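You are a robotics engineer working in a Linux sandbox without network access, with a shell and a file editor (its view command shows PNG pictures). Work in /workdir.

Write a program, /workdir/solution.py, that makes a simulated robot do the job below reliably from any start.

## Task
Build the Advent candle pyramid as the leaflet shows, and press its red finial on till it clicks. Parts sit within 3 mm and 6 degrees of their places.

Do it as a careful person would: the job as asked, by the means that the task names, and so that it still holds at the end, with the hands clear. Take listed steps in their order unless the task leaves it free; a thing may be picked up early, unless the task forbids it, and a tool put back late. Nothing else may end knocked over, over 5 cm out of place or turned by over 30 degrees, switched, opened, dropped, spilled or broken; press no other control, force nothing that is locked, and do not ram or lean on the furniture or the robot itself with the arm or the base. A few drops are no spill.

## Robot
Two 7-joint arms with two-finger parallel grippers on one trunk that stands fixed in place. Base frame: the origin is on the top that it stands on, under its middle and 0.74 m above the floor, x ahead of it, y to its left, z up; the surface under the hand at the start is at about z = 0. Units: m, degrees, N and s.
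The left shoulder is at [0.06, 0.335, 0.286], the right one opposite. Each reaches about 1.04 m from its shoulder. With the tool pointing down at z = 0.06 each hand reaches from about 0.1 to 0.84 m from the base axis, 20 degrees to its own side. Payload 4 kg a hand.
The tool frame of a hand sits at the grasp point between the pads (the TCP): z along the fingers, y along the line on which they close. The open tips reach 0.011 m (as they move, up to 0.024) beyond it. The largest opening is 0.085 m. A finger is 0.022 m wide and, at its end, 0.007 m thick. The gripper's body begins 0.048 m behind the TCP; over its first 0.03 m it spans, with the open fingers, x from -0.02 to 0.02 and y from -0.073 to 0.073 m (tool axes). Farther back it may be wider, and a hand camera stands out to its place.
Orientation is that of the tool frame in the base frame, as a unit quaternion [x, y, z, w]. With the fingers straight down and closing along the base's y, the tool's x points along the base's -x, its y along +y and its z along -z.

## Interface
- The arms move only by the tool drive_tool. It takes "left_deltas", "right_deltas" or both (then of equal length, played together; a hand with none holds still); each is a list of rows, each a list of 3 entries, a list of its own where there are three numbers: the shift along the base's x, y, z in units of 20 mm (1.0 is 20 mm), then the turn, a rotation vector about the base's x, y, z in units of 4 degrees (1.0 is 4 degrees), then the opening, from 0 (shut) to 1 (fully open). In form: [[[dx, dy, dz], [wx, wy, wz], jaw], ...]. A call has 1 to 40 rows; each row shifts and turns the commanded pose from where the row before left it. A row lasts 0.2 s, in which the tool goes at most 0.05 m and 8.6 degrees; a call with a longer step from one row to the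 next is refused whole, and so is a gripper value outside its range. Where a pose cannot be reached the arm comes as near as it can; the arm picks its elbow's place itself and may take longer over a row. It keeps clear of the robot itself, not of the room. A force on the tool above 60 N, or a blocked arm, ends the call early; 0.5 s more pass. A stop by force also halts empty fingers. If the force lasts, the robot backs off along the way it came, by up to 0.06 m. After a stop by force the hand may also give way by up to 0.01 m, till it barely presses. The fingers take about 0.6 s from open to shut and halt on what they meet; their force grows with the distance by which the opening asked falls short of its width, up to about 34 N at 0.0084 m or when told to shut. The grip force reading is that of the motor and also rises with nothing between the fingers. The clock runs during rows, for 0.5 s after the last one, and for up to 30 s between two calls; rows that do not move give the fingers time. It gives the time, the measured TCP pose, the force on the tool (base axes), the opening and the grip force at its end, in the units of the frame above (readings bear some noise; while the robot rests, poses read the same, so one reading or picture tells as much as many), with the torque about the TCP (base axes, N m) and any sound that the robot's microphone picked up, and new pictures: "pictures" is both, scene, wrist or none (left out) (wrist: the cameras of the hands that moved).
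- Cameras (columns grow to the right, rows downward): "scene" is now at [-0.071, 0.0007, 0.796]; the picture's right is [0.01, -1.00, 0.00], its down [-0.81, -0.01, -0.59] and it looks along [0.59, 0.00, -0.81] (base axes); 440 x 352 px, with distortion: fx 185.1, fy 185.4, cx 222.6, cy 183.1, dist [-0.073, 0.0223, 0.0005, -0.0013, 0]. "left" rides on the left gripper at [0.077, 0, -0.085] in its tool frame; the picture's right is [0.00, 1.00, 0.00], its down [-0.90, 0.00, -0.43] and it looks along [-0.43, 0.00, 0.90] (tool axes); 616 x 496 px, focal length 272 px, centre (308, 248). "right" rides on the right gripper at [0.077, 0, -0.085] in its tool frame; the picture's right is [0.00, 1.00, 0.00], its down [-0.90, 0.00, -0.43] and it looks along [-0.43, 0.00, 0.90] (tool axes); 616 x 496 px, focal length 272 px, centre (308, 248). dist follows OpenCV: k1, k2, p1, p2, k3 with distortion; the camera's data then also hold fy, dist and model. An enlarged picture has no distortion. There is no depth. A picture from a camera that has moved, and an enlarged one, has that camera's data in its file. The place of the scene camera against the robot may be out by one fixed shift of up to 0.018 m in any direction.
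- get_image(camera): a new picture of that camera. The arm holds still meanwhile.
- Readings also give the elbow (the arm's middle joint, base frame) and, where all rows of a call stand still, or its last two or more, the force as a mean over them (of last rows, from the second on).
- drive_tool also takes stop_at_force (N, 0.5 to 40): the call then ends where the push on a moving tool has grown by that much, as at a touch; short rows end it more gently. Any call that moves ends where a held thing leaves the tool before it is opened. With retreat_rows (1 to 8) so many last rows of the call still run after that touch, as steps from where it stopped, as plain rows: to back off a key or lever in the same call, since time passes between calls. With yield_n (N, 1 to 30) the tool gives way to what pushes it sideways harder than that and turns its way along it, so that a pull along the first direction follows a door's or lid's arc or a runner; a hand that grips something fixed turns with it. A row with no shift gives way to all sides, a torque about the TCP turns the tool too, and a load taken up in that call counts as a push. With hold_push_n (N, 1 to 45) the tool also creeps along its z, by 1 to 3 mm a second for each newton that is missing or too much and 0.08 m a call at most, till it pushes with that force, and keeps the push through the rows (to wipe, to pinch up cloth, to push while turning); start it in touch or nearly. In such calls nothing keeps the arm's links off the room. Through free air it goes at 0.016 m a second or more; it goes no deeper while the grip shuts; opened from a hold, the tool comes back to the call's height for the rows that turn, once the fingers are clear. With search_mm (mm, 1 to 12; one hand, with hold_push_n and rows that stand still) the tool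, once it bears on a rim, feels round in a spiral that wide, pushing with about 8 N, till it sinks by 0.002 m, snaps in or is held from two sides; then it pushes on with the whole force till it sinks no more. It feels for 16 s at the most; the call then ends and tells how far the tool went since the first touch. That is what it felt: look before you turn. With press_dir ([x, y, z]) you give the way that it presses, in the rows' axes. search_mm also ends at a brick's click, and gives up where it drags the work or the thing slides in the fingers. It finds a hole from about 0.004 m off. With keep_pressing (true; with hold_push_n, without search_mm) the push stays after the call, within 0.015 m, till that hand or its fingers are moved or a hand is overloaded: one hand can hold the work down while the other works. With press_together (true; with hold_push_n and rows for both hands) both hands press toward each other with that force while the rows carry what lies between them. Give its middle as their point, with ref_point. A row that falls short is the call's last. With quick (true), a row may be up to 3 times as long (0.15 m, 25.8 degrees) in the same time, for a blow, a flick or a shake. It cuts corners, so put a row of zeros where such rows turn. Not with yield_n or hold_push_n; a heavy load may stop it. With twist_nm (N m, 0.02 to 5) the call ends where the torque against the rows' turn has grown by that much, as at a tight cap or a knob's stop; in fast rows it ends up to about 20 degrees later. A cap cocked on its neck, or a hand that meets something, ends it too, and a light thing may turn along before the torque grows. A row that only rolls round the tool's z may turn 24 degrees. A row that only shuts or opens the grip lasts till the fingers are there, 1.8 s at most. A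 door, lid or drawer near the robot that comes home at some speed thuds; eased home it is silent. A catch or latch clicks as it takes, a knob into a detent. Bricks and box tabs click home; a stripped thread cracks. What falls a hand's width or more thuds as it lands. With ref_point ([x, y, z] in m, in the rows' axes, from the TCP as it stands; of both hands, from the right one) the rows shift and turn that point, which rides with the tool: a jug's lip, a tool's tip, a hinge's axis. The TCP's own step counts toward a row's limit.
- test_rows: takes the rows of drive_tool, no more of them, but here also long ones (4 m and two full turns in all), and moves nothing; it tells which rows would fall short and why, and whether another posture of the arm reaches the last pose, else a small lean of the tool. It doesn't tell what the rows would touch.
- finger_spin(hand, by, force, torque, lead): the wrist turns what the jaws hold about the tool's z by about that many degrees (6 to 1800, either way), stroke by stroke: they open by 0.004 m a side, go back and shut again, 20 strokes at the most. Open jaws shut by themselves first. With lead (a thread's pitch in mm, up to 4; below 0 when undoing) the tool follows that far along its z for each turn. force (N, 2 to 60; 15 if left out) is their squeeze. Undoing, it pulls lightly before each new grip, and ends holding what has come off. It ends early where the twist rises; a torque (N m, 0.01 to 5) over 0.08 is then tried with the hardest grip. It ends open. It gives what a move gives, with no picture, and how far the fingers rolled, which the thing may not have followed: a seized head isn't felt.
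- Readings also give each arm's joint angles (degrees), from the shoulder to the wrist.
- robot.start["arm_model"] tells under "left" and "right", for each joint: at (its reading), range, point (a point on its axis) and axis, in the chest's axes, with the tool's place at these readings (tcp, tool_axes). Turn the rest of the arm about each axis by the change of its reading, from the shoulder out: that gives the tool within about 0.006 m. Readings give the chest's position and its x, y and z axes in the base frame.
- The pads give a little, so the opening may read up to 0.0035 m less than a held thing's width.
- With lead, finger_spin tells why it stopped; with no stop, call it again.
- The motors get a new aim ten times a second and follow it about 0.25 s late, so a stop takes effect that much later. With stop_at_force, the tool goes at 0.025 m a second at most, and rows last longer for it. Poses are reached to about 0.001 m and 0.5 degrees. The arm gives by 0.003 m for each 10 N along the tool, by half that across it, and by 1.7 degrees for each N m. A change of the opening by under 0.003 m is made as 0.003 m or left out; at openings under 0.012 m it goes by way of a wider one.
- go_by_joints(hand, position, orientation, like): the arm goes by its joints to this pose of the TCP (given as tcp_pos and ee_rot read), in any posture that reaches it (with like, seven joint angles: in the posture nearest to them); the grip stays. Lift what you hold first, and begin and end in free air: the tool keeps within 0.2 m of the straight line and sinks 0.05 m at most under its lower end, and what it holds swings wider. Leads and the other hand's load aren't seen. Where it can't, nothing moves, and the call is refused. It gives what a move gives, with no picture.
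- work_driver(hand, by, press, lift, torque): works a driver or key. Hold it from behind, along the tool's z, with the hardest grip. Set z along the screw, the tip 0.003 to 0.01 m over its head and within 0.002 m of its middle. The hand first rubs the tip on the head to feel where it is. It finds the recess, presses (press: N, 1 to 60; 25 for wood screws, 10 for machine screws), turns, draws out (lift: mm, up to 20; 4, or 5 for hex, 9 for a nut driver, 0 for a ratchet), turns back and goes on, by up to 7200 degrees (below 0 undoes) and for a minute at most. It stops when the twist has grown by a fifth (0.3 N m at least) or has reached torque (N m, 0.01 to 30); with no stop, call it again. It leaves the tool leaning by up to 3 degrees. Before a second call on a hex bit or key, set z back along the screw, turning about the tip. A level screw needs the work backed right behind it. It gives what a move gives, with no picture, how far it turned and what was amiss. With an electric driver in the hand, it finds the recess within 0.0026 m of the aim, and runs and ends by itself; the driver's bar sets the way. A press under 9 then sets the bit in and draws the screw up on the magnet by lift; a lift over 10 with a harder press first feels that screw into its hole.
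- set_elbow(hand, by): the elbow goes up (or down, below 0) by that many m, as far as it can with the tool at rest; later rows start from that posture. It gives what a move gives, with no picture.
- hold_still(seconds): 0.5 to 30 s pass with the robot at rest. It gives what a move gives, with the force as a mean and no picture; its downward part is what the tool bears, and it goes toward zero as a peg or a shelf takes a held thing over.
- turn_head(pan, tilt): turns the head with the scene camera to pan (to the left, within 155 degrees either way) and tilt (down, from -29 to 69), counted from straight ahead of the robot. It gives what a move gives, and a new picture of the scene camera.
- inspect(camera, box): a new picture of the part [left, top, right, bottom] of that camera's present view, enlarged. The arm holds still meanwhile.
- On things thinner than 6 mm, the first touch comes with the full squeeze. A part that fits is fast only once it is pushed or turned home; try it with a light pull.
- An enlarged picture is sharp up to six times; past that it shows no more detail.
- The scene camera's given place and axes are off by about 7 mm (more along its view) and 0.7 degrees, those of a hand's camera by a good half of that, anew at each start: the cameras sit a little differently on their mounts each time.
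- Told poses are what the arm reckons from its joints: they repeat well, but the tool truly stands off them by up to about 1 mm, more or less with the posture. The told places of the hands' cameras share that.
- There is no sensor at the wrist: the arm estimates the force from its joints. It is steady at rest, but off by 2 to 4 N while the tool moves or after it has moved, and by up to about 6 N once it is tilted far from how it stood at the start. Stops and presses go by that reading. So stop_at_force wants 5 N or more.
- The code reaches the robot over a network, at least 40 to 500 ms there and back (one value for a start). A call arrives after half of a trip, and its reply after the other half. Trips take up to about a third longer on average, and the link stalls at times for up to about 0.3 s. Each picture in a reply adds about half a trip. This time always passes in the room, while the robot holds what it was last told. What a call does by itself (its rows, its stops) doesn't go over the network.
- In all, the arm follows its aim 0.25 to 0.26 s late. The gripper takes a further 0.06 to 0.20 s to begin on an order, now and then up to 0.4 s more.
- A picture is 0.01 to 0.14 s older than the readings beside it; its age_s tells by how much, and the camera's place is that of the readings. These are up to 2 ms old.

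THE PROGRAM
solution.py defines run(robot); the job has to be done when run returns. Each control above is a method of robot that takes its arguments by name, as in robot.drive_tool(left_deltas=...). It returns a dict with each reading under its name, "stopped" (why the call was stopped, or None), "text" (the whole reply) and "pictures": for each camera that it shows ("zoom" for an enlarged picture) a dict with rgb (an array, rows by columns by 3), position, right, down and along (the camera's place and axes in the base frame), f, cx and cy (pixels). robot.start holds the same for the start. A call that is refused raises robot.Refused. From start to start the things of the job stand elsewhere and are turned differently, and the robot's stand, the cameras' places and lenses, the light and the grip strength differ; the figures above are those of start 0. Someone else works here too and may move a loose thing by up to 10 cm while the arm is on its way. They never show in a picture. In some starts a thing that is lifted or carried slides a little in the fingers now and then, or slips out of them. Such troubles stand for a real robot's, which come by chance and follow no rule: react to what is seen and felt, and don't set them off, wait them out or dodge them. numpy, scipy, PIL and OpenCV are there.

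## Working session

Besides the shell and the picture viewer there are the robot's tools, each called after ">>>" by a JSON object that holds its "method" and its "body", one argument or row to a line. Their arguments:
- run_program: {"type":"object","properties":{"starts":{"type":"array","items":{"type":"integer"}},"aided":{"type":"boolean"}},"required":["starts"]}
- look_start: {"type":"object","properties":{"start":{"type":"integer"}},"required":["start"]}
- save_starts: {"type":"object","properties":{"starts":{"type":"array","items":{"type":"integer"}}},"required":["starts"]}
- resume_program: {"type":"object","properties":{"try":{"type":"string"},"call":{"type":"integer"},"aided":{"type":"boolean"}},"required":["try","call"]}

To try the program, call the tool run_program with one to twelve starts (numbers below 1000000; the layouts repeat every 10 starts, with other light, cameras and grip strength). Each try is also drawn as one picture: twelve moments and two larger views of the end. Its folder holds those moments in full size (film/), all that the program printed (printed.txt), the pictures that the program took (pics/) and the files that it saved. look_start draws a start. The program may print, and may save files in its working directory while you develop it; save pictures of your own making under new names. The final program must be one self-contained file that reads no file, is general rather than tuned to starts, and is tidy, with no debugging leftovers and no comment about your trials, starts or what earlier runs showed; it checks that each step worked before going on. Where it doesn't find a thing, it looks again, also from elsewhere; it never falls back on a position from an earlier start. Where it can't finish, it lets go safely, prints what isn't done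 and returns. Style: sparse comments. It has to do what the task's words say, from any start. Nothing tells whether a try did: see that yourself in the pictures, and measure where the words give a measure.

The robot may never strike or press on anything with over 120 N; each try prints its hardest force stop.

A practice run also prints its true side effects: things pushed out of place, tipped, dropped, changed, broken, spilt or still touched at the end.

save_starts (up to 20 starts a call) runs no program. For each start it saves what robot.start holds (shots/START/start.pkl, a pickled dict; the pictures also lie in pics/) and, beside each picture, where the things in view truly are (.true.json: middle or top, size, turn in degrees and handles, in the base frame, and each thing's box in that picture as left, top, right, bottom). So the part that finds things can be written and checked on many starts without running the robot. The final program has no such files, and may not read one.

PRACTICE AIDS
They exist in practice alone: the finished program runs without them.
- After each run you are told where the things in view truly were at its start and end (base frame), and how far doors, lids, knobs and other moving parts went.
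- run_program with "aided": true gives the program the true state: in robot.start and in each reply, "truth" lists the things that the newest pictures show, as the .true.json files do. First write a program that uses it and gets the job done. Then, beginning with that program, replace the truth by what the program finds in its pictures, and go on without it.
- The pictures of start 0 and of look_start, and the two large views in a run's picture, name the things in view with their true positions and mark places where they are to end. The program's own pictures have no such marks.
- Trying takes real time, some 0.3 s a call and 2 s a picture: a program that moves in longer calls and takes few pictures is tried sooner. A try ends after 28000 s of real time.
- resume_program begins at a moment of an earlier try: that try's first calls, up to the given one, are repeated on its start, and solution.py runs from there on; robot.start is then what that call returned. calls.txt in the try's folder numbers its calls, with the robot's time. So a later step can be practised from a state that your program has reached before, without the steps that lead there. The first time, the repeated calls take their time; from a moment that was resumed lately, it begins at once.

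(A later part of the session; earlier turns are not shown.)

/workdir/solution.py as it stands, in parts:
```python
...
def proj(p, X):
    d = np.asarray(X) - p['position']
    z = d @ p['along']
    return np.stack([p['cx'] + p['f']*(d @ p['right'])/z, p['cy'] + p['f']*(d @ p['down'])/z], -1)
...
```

```bash
cd /workdir; cat > dev/core.py <<'EOF'
import cv2
import numpy as np
from scipy.optimize import least_squares
from scipy.spatial.transform import Rotation

# All lengths are in millimetres, all angles in degrees.
DOWN = np.diag([-1.0, 1.0, -1.0])


class Trouble(Exception):
    pass


# ---------------------------------------------------------------- geometry

def turn(x=0.0, y=0.0, z=0.0):
    return Rotation.from_rotvec([x, y, z], degrees=True).as_matrix()


def frame(p=(0, 0, 0), R=None):
    T = np.eye(4)
    T[:3, 3] = p
    if R is not None:
        T[:3, :3] = R
    return T


def upright(x, y, z, yaw=0.0):
    return frame((x, y, z), turn(z=yaw))


def screw(x):
    return frame(x[:3], turn(*x[3:6]))


def apply(T, X):
    return np.asarray(X, float) @ T[:3, :3].T + T[:3, 3]


def inv(T):
    return frame(-T[:3, :3].T @ T[:3, 3], T[:3, :3].T)


def yaw_of(T):
    return np.degrees(np.arctan2(T[1, 0] - T[0, 1], T[0, 0] + T[1, 1]))


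def tilt_of(T):
    return np.degrees(np.arccos(np.clip(T[2, 2], -1, 1)))


def wrap(a, period=360.0):
    return (a + period / 2) % period - period / 2


def polar(r, a):
    return r * np.array([np.cos(np.radians(a)), np.sin(np.radians(a))])


def dist(a, b):
    return float(np.linalg.norm(np.subtract(a, b)))


# ---------------------------------------------------------------- pictures

class View:
    def __init__(self, picture, mount):
        u, _, v = np.linalg.svd(np.stack([picture[k] for k in ("right", "down", "along")], 1))
        self.told = frame(1000 * np.asarray(picture["position"]), u @ v)
        self.T = self.told @ mount
        self.f = picture["f"]
        self.centre = np.array([picture["cx"], picture["cy"]]) - 0.5
        self.rgb = np.asarray(picture["rgb"], np.float32)
        self.size = np.array(self.rgb.shape[1::-1])
        self.lab = cv2.GaussianBlur(cv2.cvtColor(self.rgb / 255, cv2.COLOR_RGB2Lab), (0, 0), 0.8)
        self.fields = {}

    @property
    def eye(self):
        return self.T[:3, 3]

    def project(self, X):
        d = (X - self.eye) @ self.T[:3, :3]
        return self.centre + self.f * d[..., :2] / np.maximum(d[..., 2:], 1.0)

    def scale(self, X):
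        """Pixels per millimetre at X."""
        return self.f / np.maximum((X - self.eye) @ self.T[:3, 2], 1.0)

    def on_level(self, uv, z):
        ray = np.append((np.asarray(uv) - self.centre) / self.f, 1) @ self.T[:3, :3].T
        return self.eye + ray * (z - self.eye[2]) / ray[2]

    def shows(self, uv, margin=2):
        return np.all((uv >= margin) & (uv < self.size - 1 - margin), -1)

    @staticmethod
    def sample(image, uv):
        flat = uv.reshape(-1, uv.shape[-2], 2).astype(np.float32)
        out = np.concatenate([cv2.remap(image, flat[i:i + 30000], None, cv2.INTER_LINEAR,
                                        borderMode=cv2.BORDER_REPLICATE)
                              for i in range(0, len(flat), 30000)])
        return out.reshape(uv.shape[:-1] + image.shape[2:])

    def field(self, blur):
        """Edge direction as a doubled angle, of a length that saturates with the contrast."""
        blur = max(0.5, round(blur * 2) / 2)
        if blur not in self.fields:
            lab = cv2.GaussianBlur(self.lab, (0, 0), blur * 0.6)
            gx = cv2.Sobel(lab, cv2.CV_32F, 1, 0, scale=0.125)
            gy = cv2.Sobel(lab, cv2.CV_32F, 0, 1, scale=0.125)
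            J = np.dstack([(gx * gx - gy * gy).sum(2), 2 * (gx * gy).sum(2), (gx * gx + gy * gy).sum(2)])
            J = cv2.GaussianBlur(J, (0, 0), blur * 0.6)
            field = J[..., :2] / (J[..., 2:] + (2.5 / (1 + 0.4 * blur)) ** 2)
            field[[0, -1]] = field[:, [0, -1]] = 0
            self.fields[blur] = np.ascontiguousarray(field)
        return self.fields[blur]


class Shape:
    """A turned solid, given by its (radius, height) profile, with further rings and lines on it."""

    def __init__(self, profile=(), rings=(), lines=(), gap=1.0):
        self.profile = np.array(profile, float).reshape(-1, 2)
        self.rings, self.lines, self.gap = rings, lines, gap
        if len(self.profile):
            self.low = self.profile[:, 1].min() - 1
            cells = np.round((self.profile - [0, self.low]) * 10).astype(np.int32)
            self.solid = np.zeros(cells.max(0)[::-1] + 10, np.uint8)
            cv2.fillPoly(self.solid, [cells], 1)

    def hides(self, X, eye):
        if not len(self.profile):
            return np.zeros(len(X), bool)
        ray = eye - X
        ray /= np.linalg.norm(ray, axis=1, keepdims=True)
        P = X[:, None] + ray[:, None] * np.geomspace(0.7, 120, 60)[:, None]
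        r = np.minimum(np.hypot(P[..., 0], P[..., 1]) * 10 + 2, self.solid.shape[1] - 1)
        z = np.clip((P[..., 2] - self.low) * 10 + 1, 0, self.solid.shape[0] - 1)
        return self.solid[z.astype(int), r.astype(int)].any(1)

    def edges(self, eye, coarse=1.0):
        """Points and directions of the edges that an eye at this place sees."""
        gap = self.gap * coarse
        points, tangents = [], []

        def ring(x, y, z, r):
            a = np.linspace(0, 2 * np.pi, int(np.clip(2 * np.pi * r / gap, 10, 90)), endpoint=False)
            out = np.stack([np.cos(a), np.sin(a), 0 * a], 1)
            return [x, y, z] + r * out, np.stack([-np.sin(a), np.cos(a), 0 * a], 1), out

        def line(a, b):
            length = dist(a, b)
            n = int(length / gap)
            if n:
                points.append(a + np.outer((np.arange(n) + 0.5) / n, b - a))
                tangents.append(np.tile((b - a) / length, (n, 1)))

        run = np.diff(self.profile, axis=0)
        normals = run[:, ::-1] * [1, -1] / np.linalg.norm(run, axis=1, keepdims=True)
        reach, bearing = np.hypot(*eye[:2]) + 1e-6, np.arctan2(eye[1], eye[0])
        for i, (nr, nz) in enumerate(normals):
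            (r, z), (r2, z2) = self.profile[i:i + 2]
            if i and r > 0.5:
                X, D, out = ring(0, 0, z, r)
                faces = [((n[0] * out + [0, 0, n[1]]) * (eye - X)).sum(1) > 0 for n in normals[i - 1:i + 1]]
                keep = faces[0] != faces[1]
                if normals[i - 1] @ normals[i] < 0.3:
                    keep |= faces[0]
                points.append(X[keep])
                tangents.append(D[keep])
            if nr > 0.1:
                c = (nr * r - nz * (eye[2] - z)) / (nr * reach)
                if abs(c) < 1:
                    for a in bearing + np.arccos(c) * np.array([1, -1]):
                        line(np.array([r * np.cos(a), r * np.sin(a), z]),
                             np.array([r2 * np.cos(a), r2 * np.sin(a), z2]))
        for spec in self.rings:
            X, D, _ = ring(*spec)
            points.append(X)
            tangents.append(D)
        for a, b in self.lines:
            line(np.array(a, float), np.array(b, float))
        X, D = np.concatenate(points), np.concatenate(tangents)
        seen = ~self.hides(X, eye)
        return X[seen], D[seen]


def outline(view, shape, T, coarse=1.0, hidden=None):
    """The shape's edges in the picture: points in the room, their pixels and the normals there."""
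    X, D = shape.edges(apply(inv(T), view.eye), coarse)
    X, D = apply(T, X), D @ T[:3, :3].T
    if hidden is not None:
        seen = ~hidden(X, view)
        X, D = X[seen], D[seen]
    uv = view.project(X)
    along = view.project(X + 0.1 * D) - uv
    along /= np.linalg.norm(along, axis=1, keepdims=True) + 1e-9
    return X, uv, along[:, ::-1] * [1, -1]


def match(view, shape, T, shifts, blur, hidden=None):
    """How well the picture's edges run along the shape's, for each shift of it."""
    X, _, n = outline(view, shape, T, max(1.0, blur), hidden)
    if len(X) < 8:
        return np.zeros(len(shifts))
    field = view.field(blur * view.scale(T[:3, 3]))
    doubled = np.stack([n[:, 0] ** 2 - n[:, 1] ** 2, 2 * n[:, 0] * n[:, 1]], 1)
    return (view.sample(field, view.project(X + shifts[:, None])) * doubled).sum(2).mean(1)


def grid(radius, step):
    s = np.arange(-(radius // step), radius // step + 1) * step
    g = np.stack(np.meshgrid(s, s, [0.0]), -1).reshape(-1, 3)
    return g[np.linalg.norm(g, axis=1) <= radius + 1e-6]


def search(views, shape, T, radius, step, yaws=(0,), hidden=None):
    shifts, best = grid(radius, step), (-1.0, T)
    for yaw in yaws:
        turned = T @ upright(0, 0, 0, yaw)
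        score = np.mean([match(v, shape, turned, shifts, step, hidden) for v in views], 0)
        if score.max() > best[0]:
            best = score.max(), frame(shifts[score.argmax()]) @ turned
    return best[1], best[0]


def find_edges(view, X, uv, n, reach):
    """For each point, how far along its normal the picture has an edge (pixels), and how surely."""
    scale = view.scale(X)
    span = np.maximum(reach * scale, 2.0)
    s = np.linspace(-1, 1, 25) * span[:, None]
    side = n[:, ::-1] * [1, -1] * np.maximum(0.3 * scale, 1.0)[:, None]
    P = uv[:, None] + s[..., None] * n[:, None]
    half = np.maximum(span / 12, 1.0)[:, None, None] * n[:, None]
    step = sum(view.sample(view.lab, P + half + k * side[:, None])
               - view.sample(view.lab, P - half + k * side[:, None]) for k in (-1, 0, 1)) / 3
    g = np.linalg.norm(step, axis=2)
    peak = np.zeros_like(g)
    peak[:, 1:-1] = g[:, 1:-1] * ((g[:, 1:-1] >= g[:, :-2]) & (g[:, 1:-1] >= g[:, 2:]))
    k = np.clip((np.sqrt(peak) * np.exp(-np.linspace(-1, 1, 25) ** 2)).argmax(1), 1, 23)
    i = np.arange(len(k))
    a, b, c = g[i, k - 1], g[i, k], g[i, k + 1]
    offset = s[i, k] + np.clip((a - c) / (2 * (a - 2 * b + c) - 1e-6), -0.5, 0.5) * span / 12
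    sure = peak[i, k] ** 2 / (peak[i, k] ** 2 + 9.0)
    return offset, sure * view.shows(uv)


def fit(views, shape, T, slack, reaches=(2.0, 1.2, 0.8, 0.6), hidden=None, prior=None):
    """Fits the shape's pose to the edges. Slack says how far each of its six coordinates may stray.
    Returns the pose and the share of the outline that lies on edges."""
    slack, prior, share = np.asarray(slack, float), T if prior is None else prior, 0.0
    for reach in reaches:
        rows, errors, weights, widths = [], [], [], []
        for view in views:
            X, uv, n = outline(view, shape, T, hidden=hidden)
            seen = view.shows(uv)
            X, uv, n = X[seen], uv[seen], n[seen]
            if len(X) < 8:
                continue
            offset, sure = find_edges(view, X, uv, n, reach)
            scale = view.scale(X)
            moves = [np.tile(e, (len(X), 1)) for e in np.eye(3)]
            moves += [np.radians(np.cross(e, X - T[:3, 3])) for e in np.eye(3)]
            rows.append(np.stack([((view.project(X + 0.01 * m) - uv) * n).sum(1) * 100 / scale for m in moves], 1))
            errors.append(offset / scale)
            weights.append(sure)
            widths.append(np.maximum(reach / 4, 0.4 / scale))
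        if not rows:
            return T, 0.0
        J, e, sure, width = map(np.concatenate, (rows, errors, weights, widths))
        strayed = np.append(T[:3, 3] - prior[:3, 3],
                            Rotation.from_matrix(T[:3, :3] @ prior[:3, :3].T).as_rotvec(degrees=True))
        stiff, x = 1 / np.maximum(slack, 1e-4) ** 2, np.zeros(6)
        for _ in range(6):
            w = sure / (1 + ((e - J @ x) / width) ** 2) ** 2 / 0.3 ** 2
            x = np.linalg.solve(J.T @ (J * w[:, None]) + np.diag(stiff), J.T @ (w * e) - stiff * strayed)
        T = frame(T[:3, 3] + x[:3], turn(*x[3:]) @ T[:3, :3])
        share = float(np.mean(sure * (np.abs(e - J @ x) < 1.7 * width)))
    return T, share
EOF
cat > dev/hand.py <<'EOF'


# ---------------------------------------------------------------- hands

class Hand:
    def __init__(self, robot, name):
        self.robot, self.name = robot, name
        self.side = 1 if name == "left" else -1
        self.jaw, self.yaw, self.mount = 1.0, 0.0, np.eye(4)
        self.read(robot.start)
        self.aim = self.T.copy()
        self.lens = inv(self.T) @ View(robot.start["pictures"][name], self.mount).told
        self.picture = robot.start["pictures"][name]

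    def read(self, reply):
        get = lambda key: np.array(reply[f"{self.name}_{key}"])
        self.T = frame(1000 * get("tcp_pos"), Rotation.from_quat(get("ee_rot")).as_matrix())
        self.yaw += wrap(yaw_of(self.T @ frame(R=DOWN)) - self.yaw)
        self.force, self.gap = get("contact_force"), 1000 * float(get("finger_gap"))
        self.reply = reply

    @property
    def p(self):
        return self.T[:3, 3].copy()

    def tool(self, p, yaw):
        return frame(p, turn(z=yaw) @ DOWN)

    def drive(self, rows, **options):
        for i in range(0, len(rows), 40):
            part = rows[i:i + 40]
            self.read(self.robot.drive_tool(**{self.name + "_deltas": part}, **options))
            for shift, spin, _ in part:
                self.aim = frame(self.aim[:3, 3] + 20 * np.array(shift), turn(*4 * np.array(spin)) @ self.aim[:3, :3])
            off = Rotation.from_matrix(self.T[:3, :3] @ self.aim[:3, :3].T).as_rotvec(degrees=True)
            lost = self.reply["stopped"] or "hold_push_n" in options or dist(self.p, self.aim[:3, 3]) > 4
            k = 1.0 if lost else 0.3
            self.aim = frame(self.aim[:3, 3] + k * (self.p - self.aim[:3, 3]), turn(*k * off) @ self.aim[:3, :3])
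            if self.reply["stopped"]:
                break
        return self.reply["stopped"]

    def go(self, *poses, step=40.0, rest=1, **options):
        rows, at = [], self.aim
        for T in poses:
            shift = T[:3, 3] - at[:3, 3]
            spin = Rotation.from_matrix(T[:3, :3] @ at[:3, :3].T).as_rotvec(degrees=True)
            n = int(np.ceil(max(np.linalg.norm(shift) / step, np.linalg.norm(spin) / 8, 1e-3)))
            rows += [[(shift / n / 20).tolist(), (spin / n / 4).tolist(), self.jaw]] * n
            at = T
        return self.drive(rows + [[[0, 0, 0], [0, 0, 0], self.jaw]] * rest, **options)

    def travel(self, p, yaw, height):
        """Rises to the height, crosses over while turning, and comes down."""
        p0, yaw0 = self.aim[:3, 3], self.yaw
        top = max(height, p0[2], p[2])
        a, b = np.array([p0[0], p0[1], top]), np.array([p[0], p[1], top])
        n = int(abs(yaw - yaw0) // 120) + 1
        way = [frame(a, self.aim[:3, :3])] + [self.tool(a + (b - a) * k / n, yaw0 + (yaw - yaw0) * k / n) for k in range(1, n + 1)]
        self.yaw = yaw
        return self.go(*way, self.tool(p, yaw))

    def open_to(self, gap, rest=1):
        self.jaw = float(np.clip(gap / 85, 0, 1))
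        return self.drive([[[0, 0, 0], [0, 0, 0], self.jaw]] * (1 + rest))

    def look(self, at=None, width=None):
        """A picture, enlarged so as to show about this width round a point."""
        picture = self.picture
        if at is not None:
            d = apply(inv(self.T @ self.lens @ self.mount), at)
            size = np.array(picture["rgb"].shape[1::-1])
            half = np.clip(width * picture["f"] / d[2] / size[1], 1 / 6, 1) * size / 2
            mid = np.clip([picture["cx"], picture["cy"]] + picture["f"] * d[:2] / d[2], half, size - half)
            box = [int(round(x)) for x in (*(mid - half), *(mid + half))]
            if half[0] < 0.45 * size[0]:
                return View(self.robot.inspect(camera=self.name, box=box)["pictures"]["zoom"], self.mount)
        return View(self.robot.get_image(camera=self.name)["pictures"][self.name], self.mount)


BASE_TOP = 20.0
BASE_HOLES = [(0.0, 0.0, 3.5)] + [(*polar(80 if k % 2 else 68, 45 * k), 4.3) for k in range(8)]
BASE = Shape(rings=[(x, y, 0, r) for x, y, r in BASE_HOLES], gap=0.8)


def calibrate(hand, base):
    """Finds how the camera truly sits on the hand, from the base's holes seen from several sides."""
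    seen = []
    for yaw, rise, back in ((90, 190, 0), (90, 90, 50), (180, 90, 50), (180, 190, 0), (270, 90, 50), (225, 130, 0)):
        yaw *= hand.side
        hand.travel(base[:3, 3] + [*polar(back, yaw), rise], yaw, 0)
        view = hand.look(base[:3, 3], 190)
        T, score = search([view], BASE, base, 14, 1.5, (-2, 0, 2))
        T, share = fit([view], BASE, T, (9, 9, 9, 2, 2, 5))
        n0 = len(seen)
        for x, y, r in BASE_HOLES:
            hole, good = fit([view], Shape(rings=[(0, 0, 0, r)], gap=0.5), T @ frame((x, y, 0)), (1, 1, 0, 0, 0, 0), (1.0, 0.8))
            uv = view.project(hole[:3, 3])
            if good > 0.7 and view.shows(uv, 15):
                seen.append((view, np.array([x, y, 0]), uv))

        def misfit(x):
            T, mount, out = upright(x[6], x[7], BASE_TOP, x[8]), screw(x), []
            for view, spot, uv in seen:
                view.T, X = view.told @ mount, apply(T, spot)
                out.append((view.project(X) - uv) / view.scale(X))
            return np.append(out, x[:6] * [0.03, 0.03, 0.03, 0.3, 0.3, 0.3])

        best = least_squares(misfit, [0] * 6 + [*base[:2, 3], yaw_of(base)], loss="soft_l1", f_scale=0.2)
        hand.mount, base = screw(best.x), upright(*best.x[6:8], BASE_TOP, best.x[8])
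        print('cal', hand.name, round(score, 2), round(share, 2), len(seen) - n0, best.x.round(2), np.sqrt(np.mean(best.fun ** 2)).round(3))
    return base
EOF
cat > dev/hooks.py <<'EOF'


import pickle, builtins, time as _time
np.set_printoptions(precision=2, suppress=True, linewidth=200)
_log = []
def print(*a):
    with open('log.txt', 'a') as f:
        builtins.print(*a, file=f)
def keep(view, name, **extra):
    pickle.dump(dict(rgb=view.rgb.astype('u1'), T=view.T, told=view.told, f=view.f, centre=view.centre, **extra), open(name + '.pkl', 'wb'))
def truth(robot, name):
    return sorted([upright(*(1000 * np.array(t['centre'])), t['yaw']) for t in robot.start['truth'] if t['name'] == name], key=lambda T: -T[1, 3])
EOF
cat dev/core.py dev/hand.py dev/hooks.py - > solution.py <<'EOF'

def cam_pose(c, R):
    return frame(np.array(c) - R @ [77, 0, -85], R)

def run(robot):
    L, R = Hand(robot, 'left'), Hand(robot, 'right')
    base = truth(robot, 'pyramid base')[0]; base[2, 3] = 20
    R.travel([420, -400, 300], -90, 0)
    print(calibrate(L, base))
    L.travel([420, 400, 300], 180, 300)
    print(calibrate(R, base))
    R.travel([480, 0, 300], -270, 0)
    Q = turn(x=65) @ turn(z=90) @ DOWN
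    R.go(cam_pose([490, 60, 200], Q), cam_pose([490, 60, 100], Q))
    keep(R.look([405, 210, 45], 90), 'candle'); keep(R.look([407, 347, 30], 70), 'fan'); keep(R.look([534, 266, 30], 110), 'cross'); keep(R.look([593, 338, 30], 50), 'finial')
    R.go(cam_pose([490, 30, 250], Q), R.tool([480, -100, 300], -270))
    R.travel([450, -450, 330], -180, 0)
    L.travel([407 - 77, 347, 130], 180, 0)
    keep(L.look([407, 347, 30], 170), 'fan_top')
    L.travel([534 - 77, 266, 130], 180, 0)
    keep(L.look([534, 266, 30], 170), 'cross_top')
    L.travel([593 - 77, 338, 90], 180, 0)
    keep(L.look([593, 338, 30], 40), 'finial_top')
    L.travel([405, 210, 130], 180, 130)
    keep(L.look([405, 210, 45], 70), 'candle_top')
    L.travel([480, 0, 300], 270, 300)
    Q = turn(x=-65) @ turn(z=270) @ DOWN
    L.go(cam_pose([490, -30, 200], Q), cam_pose([490, -30, 100], Q))
    for nm, p, w in (('shaft', [453, -229, 90], 170), ('pillar', [363, -227, 80], 160), ('holder', [543, -232, 25], 40), ('singer', [597, -285, 40], 60), ('turn', [450, -333, 30], 85)):
        keep(L.look(p, w), nm)
    L.go(cam_pose([490, 30, 200], Q))
    R.travel([490, -220, 210], -90, 330)
    for gap in (85, 35, 16):
        R.open_to(gap)
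        keep(L.look([490, -220, 270], 260), f'grip_x{gap}', tool=R.T, gap=R.gap)
    R.travel([490, -220, 210], -180, 0)
    keep(L.look([490, -220, 270], 260), f'grip_y', tool=R.T, gap=R.gap)
    keep(R.look(), 'own16', tool=R.T, gap=R.gap)
EOF
cat > dev/tools.py <<'EOF'
import pickle, sys, cv2, numpy as np
np.set_printoptions(precision=2, suppress=True, linewidth=200)
def loadmod(*files):
    g = {}
    exec(''.join(open('/workdir/' + f).read() for f in files), g)
    return g
def load(g, f):
    d = pickle.load(open(f + '.pkl', 'rb'))
    T = d['T']
    v = g['View'](dict(right=T[:3, 0], down=T[:3, 1], along=T[:3, 2], position=T[:3, 3] / 1000, f=d['f'], cx=d['centre'][0] + .5, cy=d['centre'][1] + .5, rgb=d['rgb']), np.eye(4))
    v.extra = d
    return v
def rectify(v, axis, z0, z1, w, k, t=None):
    a = np.array([axis[0], axis[1], 0.])
    n = a - v.eye; n[2] = 0; n /= np.linalg.norm(n)
    if t is None: t = np.array([n[1], -n[0], 0])
    s = np.arange(-w * k, w * k) / k; z = np.arange(z1 * k, z0 * k, -1) / k
    X = a + s[None, :, None] * t + z[:, None, None] * np.array([0, 0, 1.])
    im = cv2.remap(v.rgb, v.project(X).astype('f4'), None, cv2.INTER_CUBIC)[..., ::-1]
    im = np.clip(255 * (np.maximum(im, 0) / 255.) ** 0.75, 0, 255).astype('u1').copy()
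    for zi in range(z0, z1):
        if zi % (5 if k > 5 else 10) == 0:
            y = int((z1 - zi) * k); cv2.line(im, (0, y), (20 if zi % 10 == 0 else 10, y), (255, 255, 0), 1)
            if zi % 10 == 0: cv2.putText(im, str(zi), (22, y + 4), 0, 0.4, (255, 255, 0), 1)
    for si in range(-w, w + 1):
        if si % (5 if k > 5 else 10) == 0:
            x = int((si + w) * k); cv2.line(im, (x, 0), (x, 24 if si == 0 else 10), (255, 255, 0), 1); cv2.line(im, (x, im.shape[0] - (24 if si == 0 else 10)), (x, im.shape[0]), (255, 255, 0), 1)
    return im
def cat(ims):
    H = max(i.shape[0] for i in ims)
    return np.hstack([np.pad(i, ((0, H - i.shape[0]), (0, 4), (0, 0))) for i in ims])
def vcat(ims):
    W = max(i.shape[1] for i in ims)
    return np.vstack([np.pad(i, ((0, 4), (0, W - i.shape[1]), (0, 0))) for i in ims])
def draw(g, v, items, k=1, hidden=None, label=None):
    im = cv2.resize(v.rgb.astype('u1')[..., ::-1], None, fx=k, fy=k, interpolation=cv2.INTER_CUBIC).copy()
    for shape, T in items:
        _, uv, _ = g['outline'](v, shape, T, hidden=hidden)
        for p in (uv + .5) * k - .5:
            cv2.circle(im, tuple(np.round(np.clip(p, -1e4, 1e4) * 16).astype(int).tolist()), 12, (0, 255, 0), -1, cv2.LINE_AA, 4)
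    if label: cv2.putText(im, label, (4, 16), 0, 0.5, (255, 255, 0), 1)
    return im
EOF
```

```text
(no output)
```

>>> {"method": "run_program", "body": {
  "starts": [0],
  "aided": true
}}

```text
start 0: the program ran to its end; ended at 119 s after 60 calls; force stops 0; side effects: none; picture: runs/011_start0/film.png
truly, at the start (base frame, m): pyramid base middle [0.544, -0.033, 0.01], turned 76.0 degrees; pyramid turntable middle [0.45, -0.333, 0.026], turned 89.0 degrees; carol singer middle [0.594, -0.389, 0.037], turned 89.0 degrees; carol singer middle [0.595, -0.337, 0.037], turned 89.0 degrees; carol singer middle [0.597, -0.285, 0.037], turned 89.0 degrees; turned pillar middle [0.359, -0.383, 0.076], turned 89.0 degrees; brass candle holder middle [0.539, -0.388, 0.02], turned 89.0 degrees; turned pillar middle [0.36, -0.331, 0.076], turned 89.0 degrees; brass candle holder middle [0.54, -0.336, 0.02], turned 89.0 degrees; turned pillar middle [0.362, -0.279, 0.076], turned 89.0 degrees; brass candle holder middle [0.542, -0.284, 0.02], turned 89.0 degrees; turned pillar middle [0.363, -0.227, 0.076], turned 89.0 degrees; brass candle holder middle [0.543, -0.232, 0.02], turned 89.0 degrees; pyramid shaft middle [0.453, -0.229, 0.085], turned 89.0 degrees; red pyramid candle middle [0.35, 0.21, 0.038], turned 90.0 degrees; red pyramid candle middle [0.405, 0.21, 0.038], turned 90.0 degrees
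truly, at the end (base frame, m): pyramid base middle [0.544, -0.033, 0.01], turned 76.0 degrees; pyramid turntable middle [0.45, -0.333, 0.026], turned 89.0 degrees; carol singer middle [0.594, -0.389, 0.037], turned 89.0 degrees; carol singer middle [0.595, -0.337, 0.037], turned 89.0 degrees; carol singer middle [0.597, -0.285, 0.037], turned 89.0 degrees; turned pillar middle [0.359, -0.383, 0.076], turned 89.0 degrees; brass candle holder middle [0.539, -0.388, 0.02], turned 89.0 degrees; turned pillar middle [0.36, -0.331, 0.076], turned 89.0 degrees; brass candle holder middle [0.54, -0.336, 0.02], turned 89.0 degrees; turned pillar middle [0.362, -0.279, 0.076], turned 89.0 degrees; brass candle holder middle [0.542, -0.284, 0.02], turned 89.0 degrees; turned pillar middle [0.363, -0.227, 0.076], turned 89.0 degrees; brass candle holder middle [0.543, -0.232, 0.02], turned 89.0 degrees; pyramid shaft middle [0.453, -0.229, 0.085], turned 89.0 degrees; red pyramid candle middle [0.35, 0.21, 0.038], turned 90.0 degrees; red pyramid candle middle [0.405, 0.21, 0.038], turned 90.0 degrees
```

```bash
cd /workdir; cat runs/011_start0/log.txt
```

```text
cal left 0.83 0.89 7 [  0.     0.19  -0.41   0.05  -0.15  -0.07 545.56 -33.13  76.28] 0.026
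cal left 0.83 0.89 7 [ -0.02   0.29  -0.62   0.23  -0.11  -0.15 545.46 -34.07  76.38] 0.049
cal left 0.82 0.91 9 [  2.32   1.48  -0.16   0.24  -0.1   -0.06 543.   -32.81  76.29] 0.057
cal left 0.86 0.9 9 [  2.3    1.6   -0.12   0.27  -0.09  -0.06 542.95 -32.83  76.31] 0.062
cal left 0.85 0.93 9 [  2.05   1.62  -0.1    0.28  -0.06  -0.02 543.01 -32.76  76.29] 0.089
cal left 0.83 0.91 8 [  1.51   1.61  -0.13   0.26  -0.08   0.58 543.07 -32.71  75.72] 0.128
[[  0.25  -0.97   0.   543.07]
 [  0.97   0.25   0.   -32.71]
 [  0.     0.     1.    20.  ]
 [  0.     0.     0.     1.  ]]
cal right 0.81 0.93 9 [ -0.    -0.92   2.    -0.48  -0.32  -0.14 543.91 -32.61  75.68] 0.052
cal right 0.85 0.9 9 [ -0.01  -1.04   2.29  -0.65  -0.22  -0.32 544.24 -33.46  75.86] 0.059
cal right 0.83 0.89 7 [  0.17  -1.31   2.09  -0.64  -0.22  -0.27 544.46 -33.08  75.82] 0.06
cal right 0.84 0.85 8 [  0.02  -1.06   2.19  -0.54  -0.19  -0.33 544.39 -32.93  75.88] 0.104
cal right 0.82 0.86 6 [  0.17  -0.84   2.2   -0.5   -0.22  -0.23 544.46 -33.08  75.79] 0.153
cal right 0.86 0.84 7 [  0.35  -0.83   2.2   -0.5   -0.22  -0.4  544.47 -33.09  75.93] 0.145
[[  0.24  -0.97   0.   544.47]
 [  0.97   0.24   0.   -33.09]
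 [  0.     0.     1.    20.  ]
 [  0.     0.     0.     1.  ]]
```

```bash
cd /workdir/runs/011_start0; python3 -c "
import sys; sys.path.insert(0,'/workdir/dev')
from tools import *
g=loadmod('dev/core.py','dev/hand.py'); L=lambda f: load(g,f)
a=cat([rectify(L('shaft'),(452,-229),0,170,14,6),rectify(L('pillar'),(362,-227),0,170,14,6),rectify(L('candle'),(406,210),0,85,12,12),vcat([rectify(L('holder'),(542,-232),5,40,20,12),rectify(L('finial'),(594,338),5,50,20,12)]),rectify(L('singer'),(596,-285),0,70,16,14),vcat([rectify(L('fan'),(407,347),5,50,18,10),rectify(L('turn'),(449,-333),0,55,18,10)])])
cv2.imwrite('../../v/a.png',a)
ims=[]
for n in ('grip_x85','grip_x35','grip_x16','grip_y'):
    v=L(n); T=v.extra['tool']; print(T[:3,3],v.extra['gap'])
    ims.append(rectify(v,T[:2,3],180,400,80 if n!='grip_y' else 115,2.7))
cv2.imwrite('../../v/b.png',cat(ims))
"
```

```text
[ 488.9 -219.   210.3] 85.1
[ 488.9 -219.   210.2] 35.2
[ 488.9 -219.   210.2] 16.299999999999997
[ 490.6 -220.6  209.8] 16.299999999999997
```

View /workdir/v/a.png

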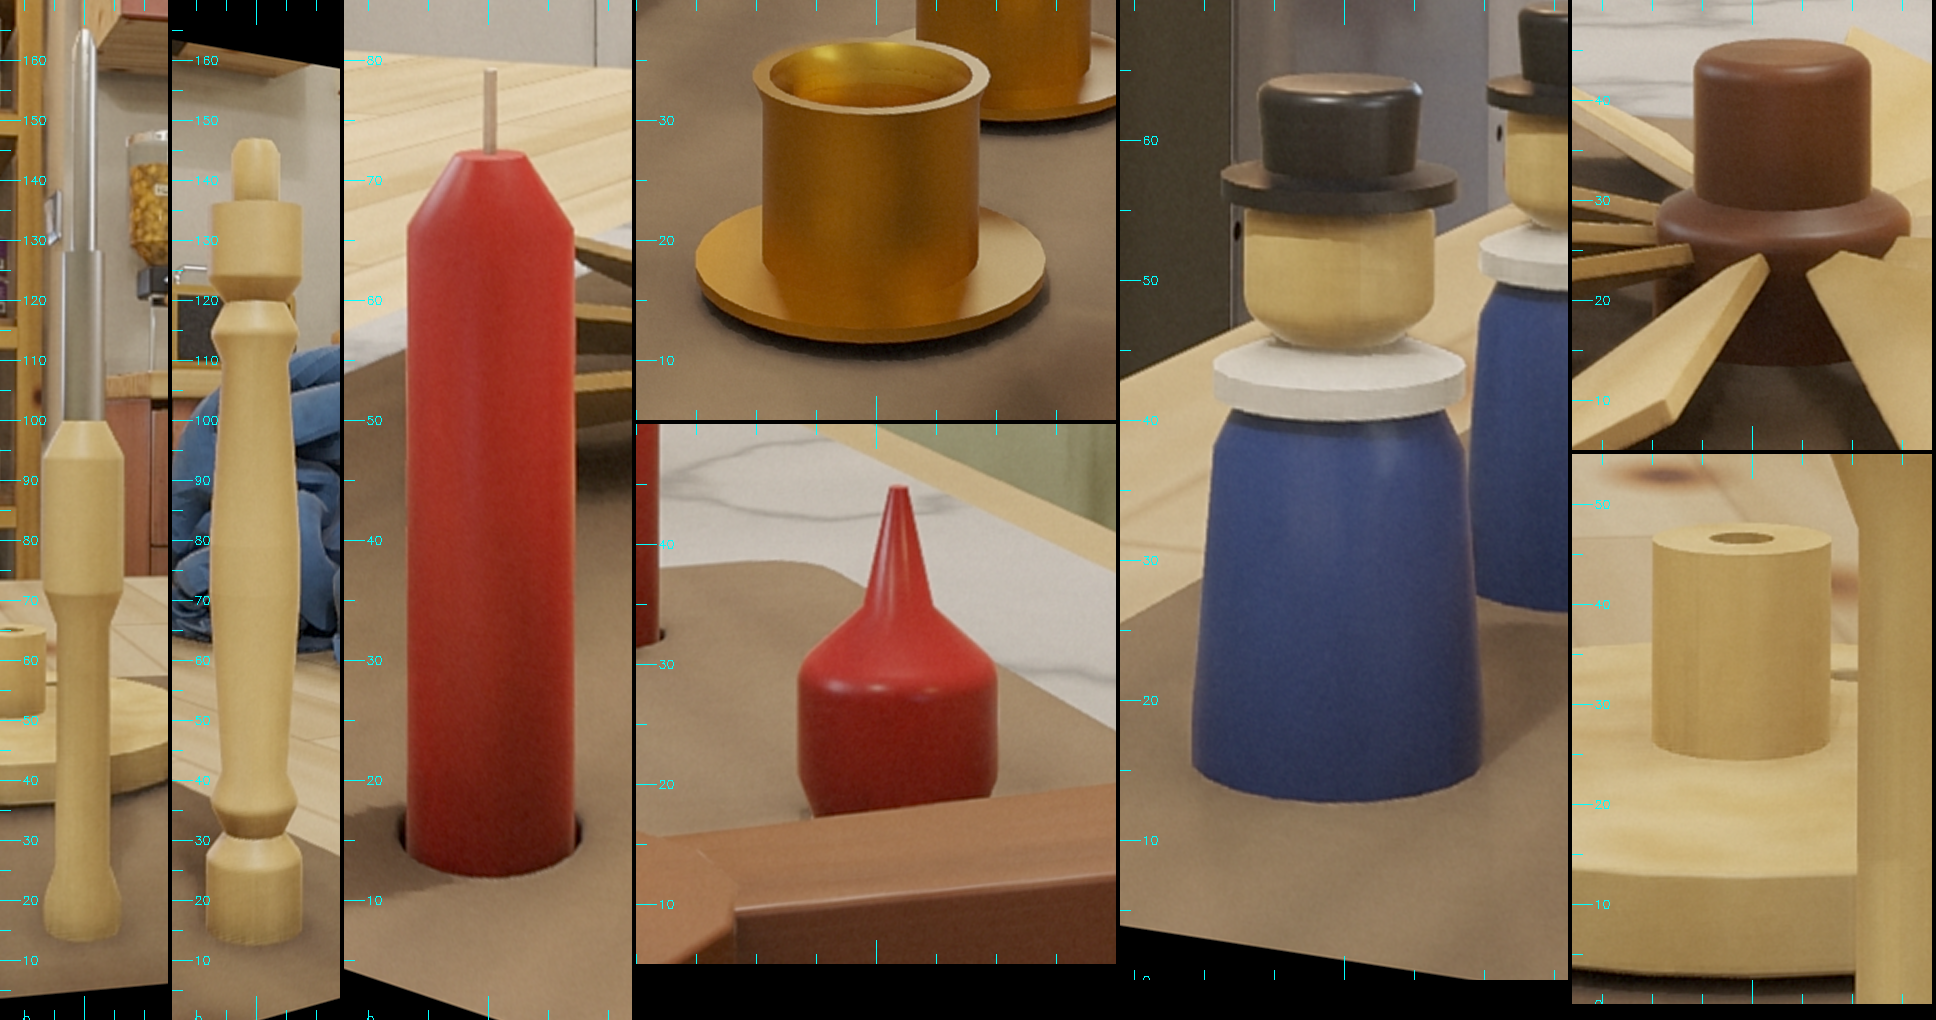

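View /workdir/v/b.png

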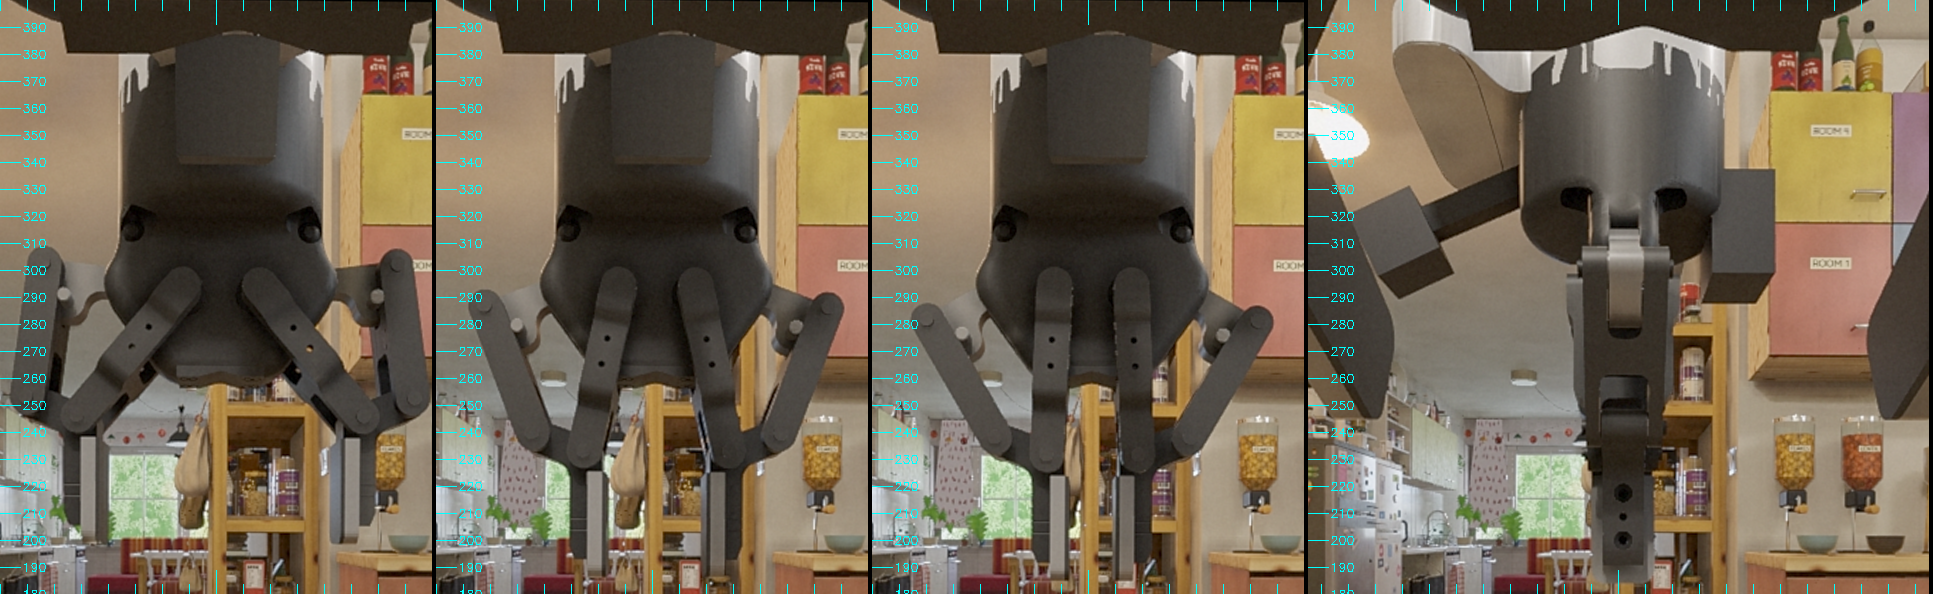

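```bash
cd /workdir; cat > dev/shapes.py <<'EOF'


# ---------------------------------------------------------------- the kit

def spokes(corners, count):
    return [(turn(z=360 * k / count) @ a, turn(z=360 * k / count) @ b)
            for k in range(count) for a, b in zip(corners, corners[1:])]


TRAY_TOP = 15.0
HOLDER = Shape([(0, -10), (3.8, -10), (3.8, 0), (6, 0), (14.5, 2), (14.5, 3.3), (9, 2.5), (9, 17), (9.9, 18.6),
                (8.3, 18.6), (7.6, 17), (7.6, 3), (0, 3)], gap=0.7)
TURNTABLE = Shape([(0, -10), (3, -10), (3, 2), (47, 2), (47, 11), (9, 11), (9, 31.6), (3.5, 31.6), (3.5, 20), (0, 20)],
                  rings=[(*polar(32, 120 * k), 11, 3.5) for k in range(3)])
SINGER = Shape([(0, -5), (3, -5), (3, 0), (10.4, 0), (10.4, 2), (9.4, 23.5), (7.5, 26.7), (9, 26.7), (9, 28.5), (4, 30.5),
                (6.8, 33), (6.8, 41), (8.5, 41), (8.5, 42.3), (5.4, 42.3), (5.8, 48), (5, 49), (0, 49)], gap=0.7)
CANDLE = Shape([(0, 0), (7, 0), (7, 62), (3, 68), (0.5, 68), (0.5, 75), (0, 75)], gap=0.8)
PILLAR = Shape([(0, -10), (3.9, -10), (3.9, 0), (8, 0), (8, 12), (5.2, 16), (7, 21), (5.7, 26), (7.4, 62), (5.6, 95), (7.1, 99),
                (5.2, 104.5), (7.6, 109), (7.6, 121), (3.9, 121), (3.9, 129.5), (2.8, 131.6), (0, 131.6)])
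SHAFT = Shape([(0, -11), (3, -11), (3, 0), (6.4, 0), (6.4, 5), (4.5, 11), (4.5, 51), (6.8, 56), (6.8, 78.5), (4, 85), (3.5, 85),
               (3.5, 113), (2, 113), (2, 147), (0.8, 150), (0, 150)])
CROSS = Shape(rings=[(0, 0, 10, 4.7)] + [(*polar(68, 90 * k), 10, 4.9) for k in range(4)],
              lines=spokes([(17.5, -8.5, 10), (74, -11, 10), (79, -6, 10), (79, 6, 10), (74, 11, 10), (17.5, 8.5, 10)], 4), gap=1.5)
FAN_HUB = Shape([(0, 0), (11, 0), (12.7, 2), (12.7, 12), (8.8, 15), (8.8, 28.5), (7.3, 30), (0, 30)], gap=0.7)
FINIAL = Shape([(0, 0), (6, 0), (8.3, 4.5), (8.3, 14), (2.9, 20), (0.8, 30), (0, 30)], gap=0.6)
EOF
cd runs/011_start0; python3 -c "
import sys; sys.path.insert(0,'/workdir/dev')
from tools import *
g=loadmod('dev/core.py','dev/hand.py','dev/shapes.py'); L=lambda f: load(g,f); globals().update(g)
ims=[]
hid=lambda X,v: X[:,2]<14.5
for ns,sh,p in ((['cross_top'],CROSS,(534,266,25)),(['fan_top','fan'],FAN_HUB,(407,347,15)),(['finial_top','finial'],FINIAL,(593,338,15)),(['candle_top','candle'],CANDLE,(405,210,4)),(['holder'],HOLDER,(542,-232,15)),(['singer'],SINGER,(596,-285,15)),(['pillar'],PILLAR,(362,-227,15)),(['shaft'],SHAFT,(452,-229,15))):
    vs=[L(n) for n in ns]
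    T,s=search(vs,sh,upright(*p),5,1,hidden=hid)
    T,q=fit(vs,sh,T,(3,3,3,0,0,5*(sh is CROSS)) if len(vs)>1 or sh is CROSS else (3,.3,3,0,0,0),hidden=hid)
    print(ns,round(s,2),round(q,2),T[:3,3],yaw_of(T))
    for v in vs: ims.append(draw(g,v,[(sh,T)],hidden=hid))
ims.append(L('own16').rgb.astype('u1')[...,::-1])
cv2.imwrite('../../v/a.png',vcat([cat(ims[i:i+3]) for i in range(0,12,3)]))
"
```

```text
['cross_top'] 0.73 0.51 [535.18 268.11  25.44] -0.2526046825784479
['fan_top', 'fan'] 0.32 0.35 [409.25 350.    14.5 ] -7.755562294060421e-20
['finial_top', 'finial'] 0.66 0.41 [596.62 339.79  14.51] 1.484844982084174e-19
['candle_top', 'candle'] 0.82 0.83 [405.86 210.6    4.05] 2.3094304137457544e-18
['holder'] 0.65 0.72 [ 542.74 -233.08   14.89] 2.323047774595544e-18
['singer'] 0.51 0.63 [ 596.85 -286.02   15.02] 3.0982221479467743e-18
['pillar'] 0.71 0.46 [ 361.02 -228.93   14.85] -2.712650643077784e-18
['shaft'] 0.66 0.68 [ 451.87 -230.98   15.06] -3.2356435754750254e-18
```

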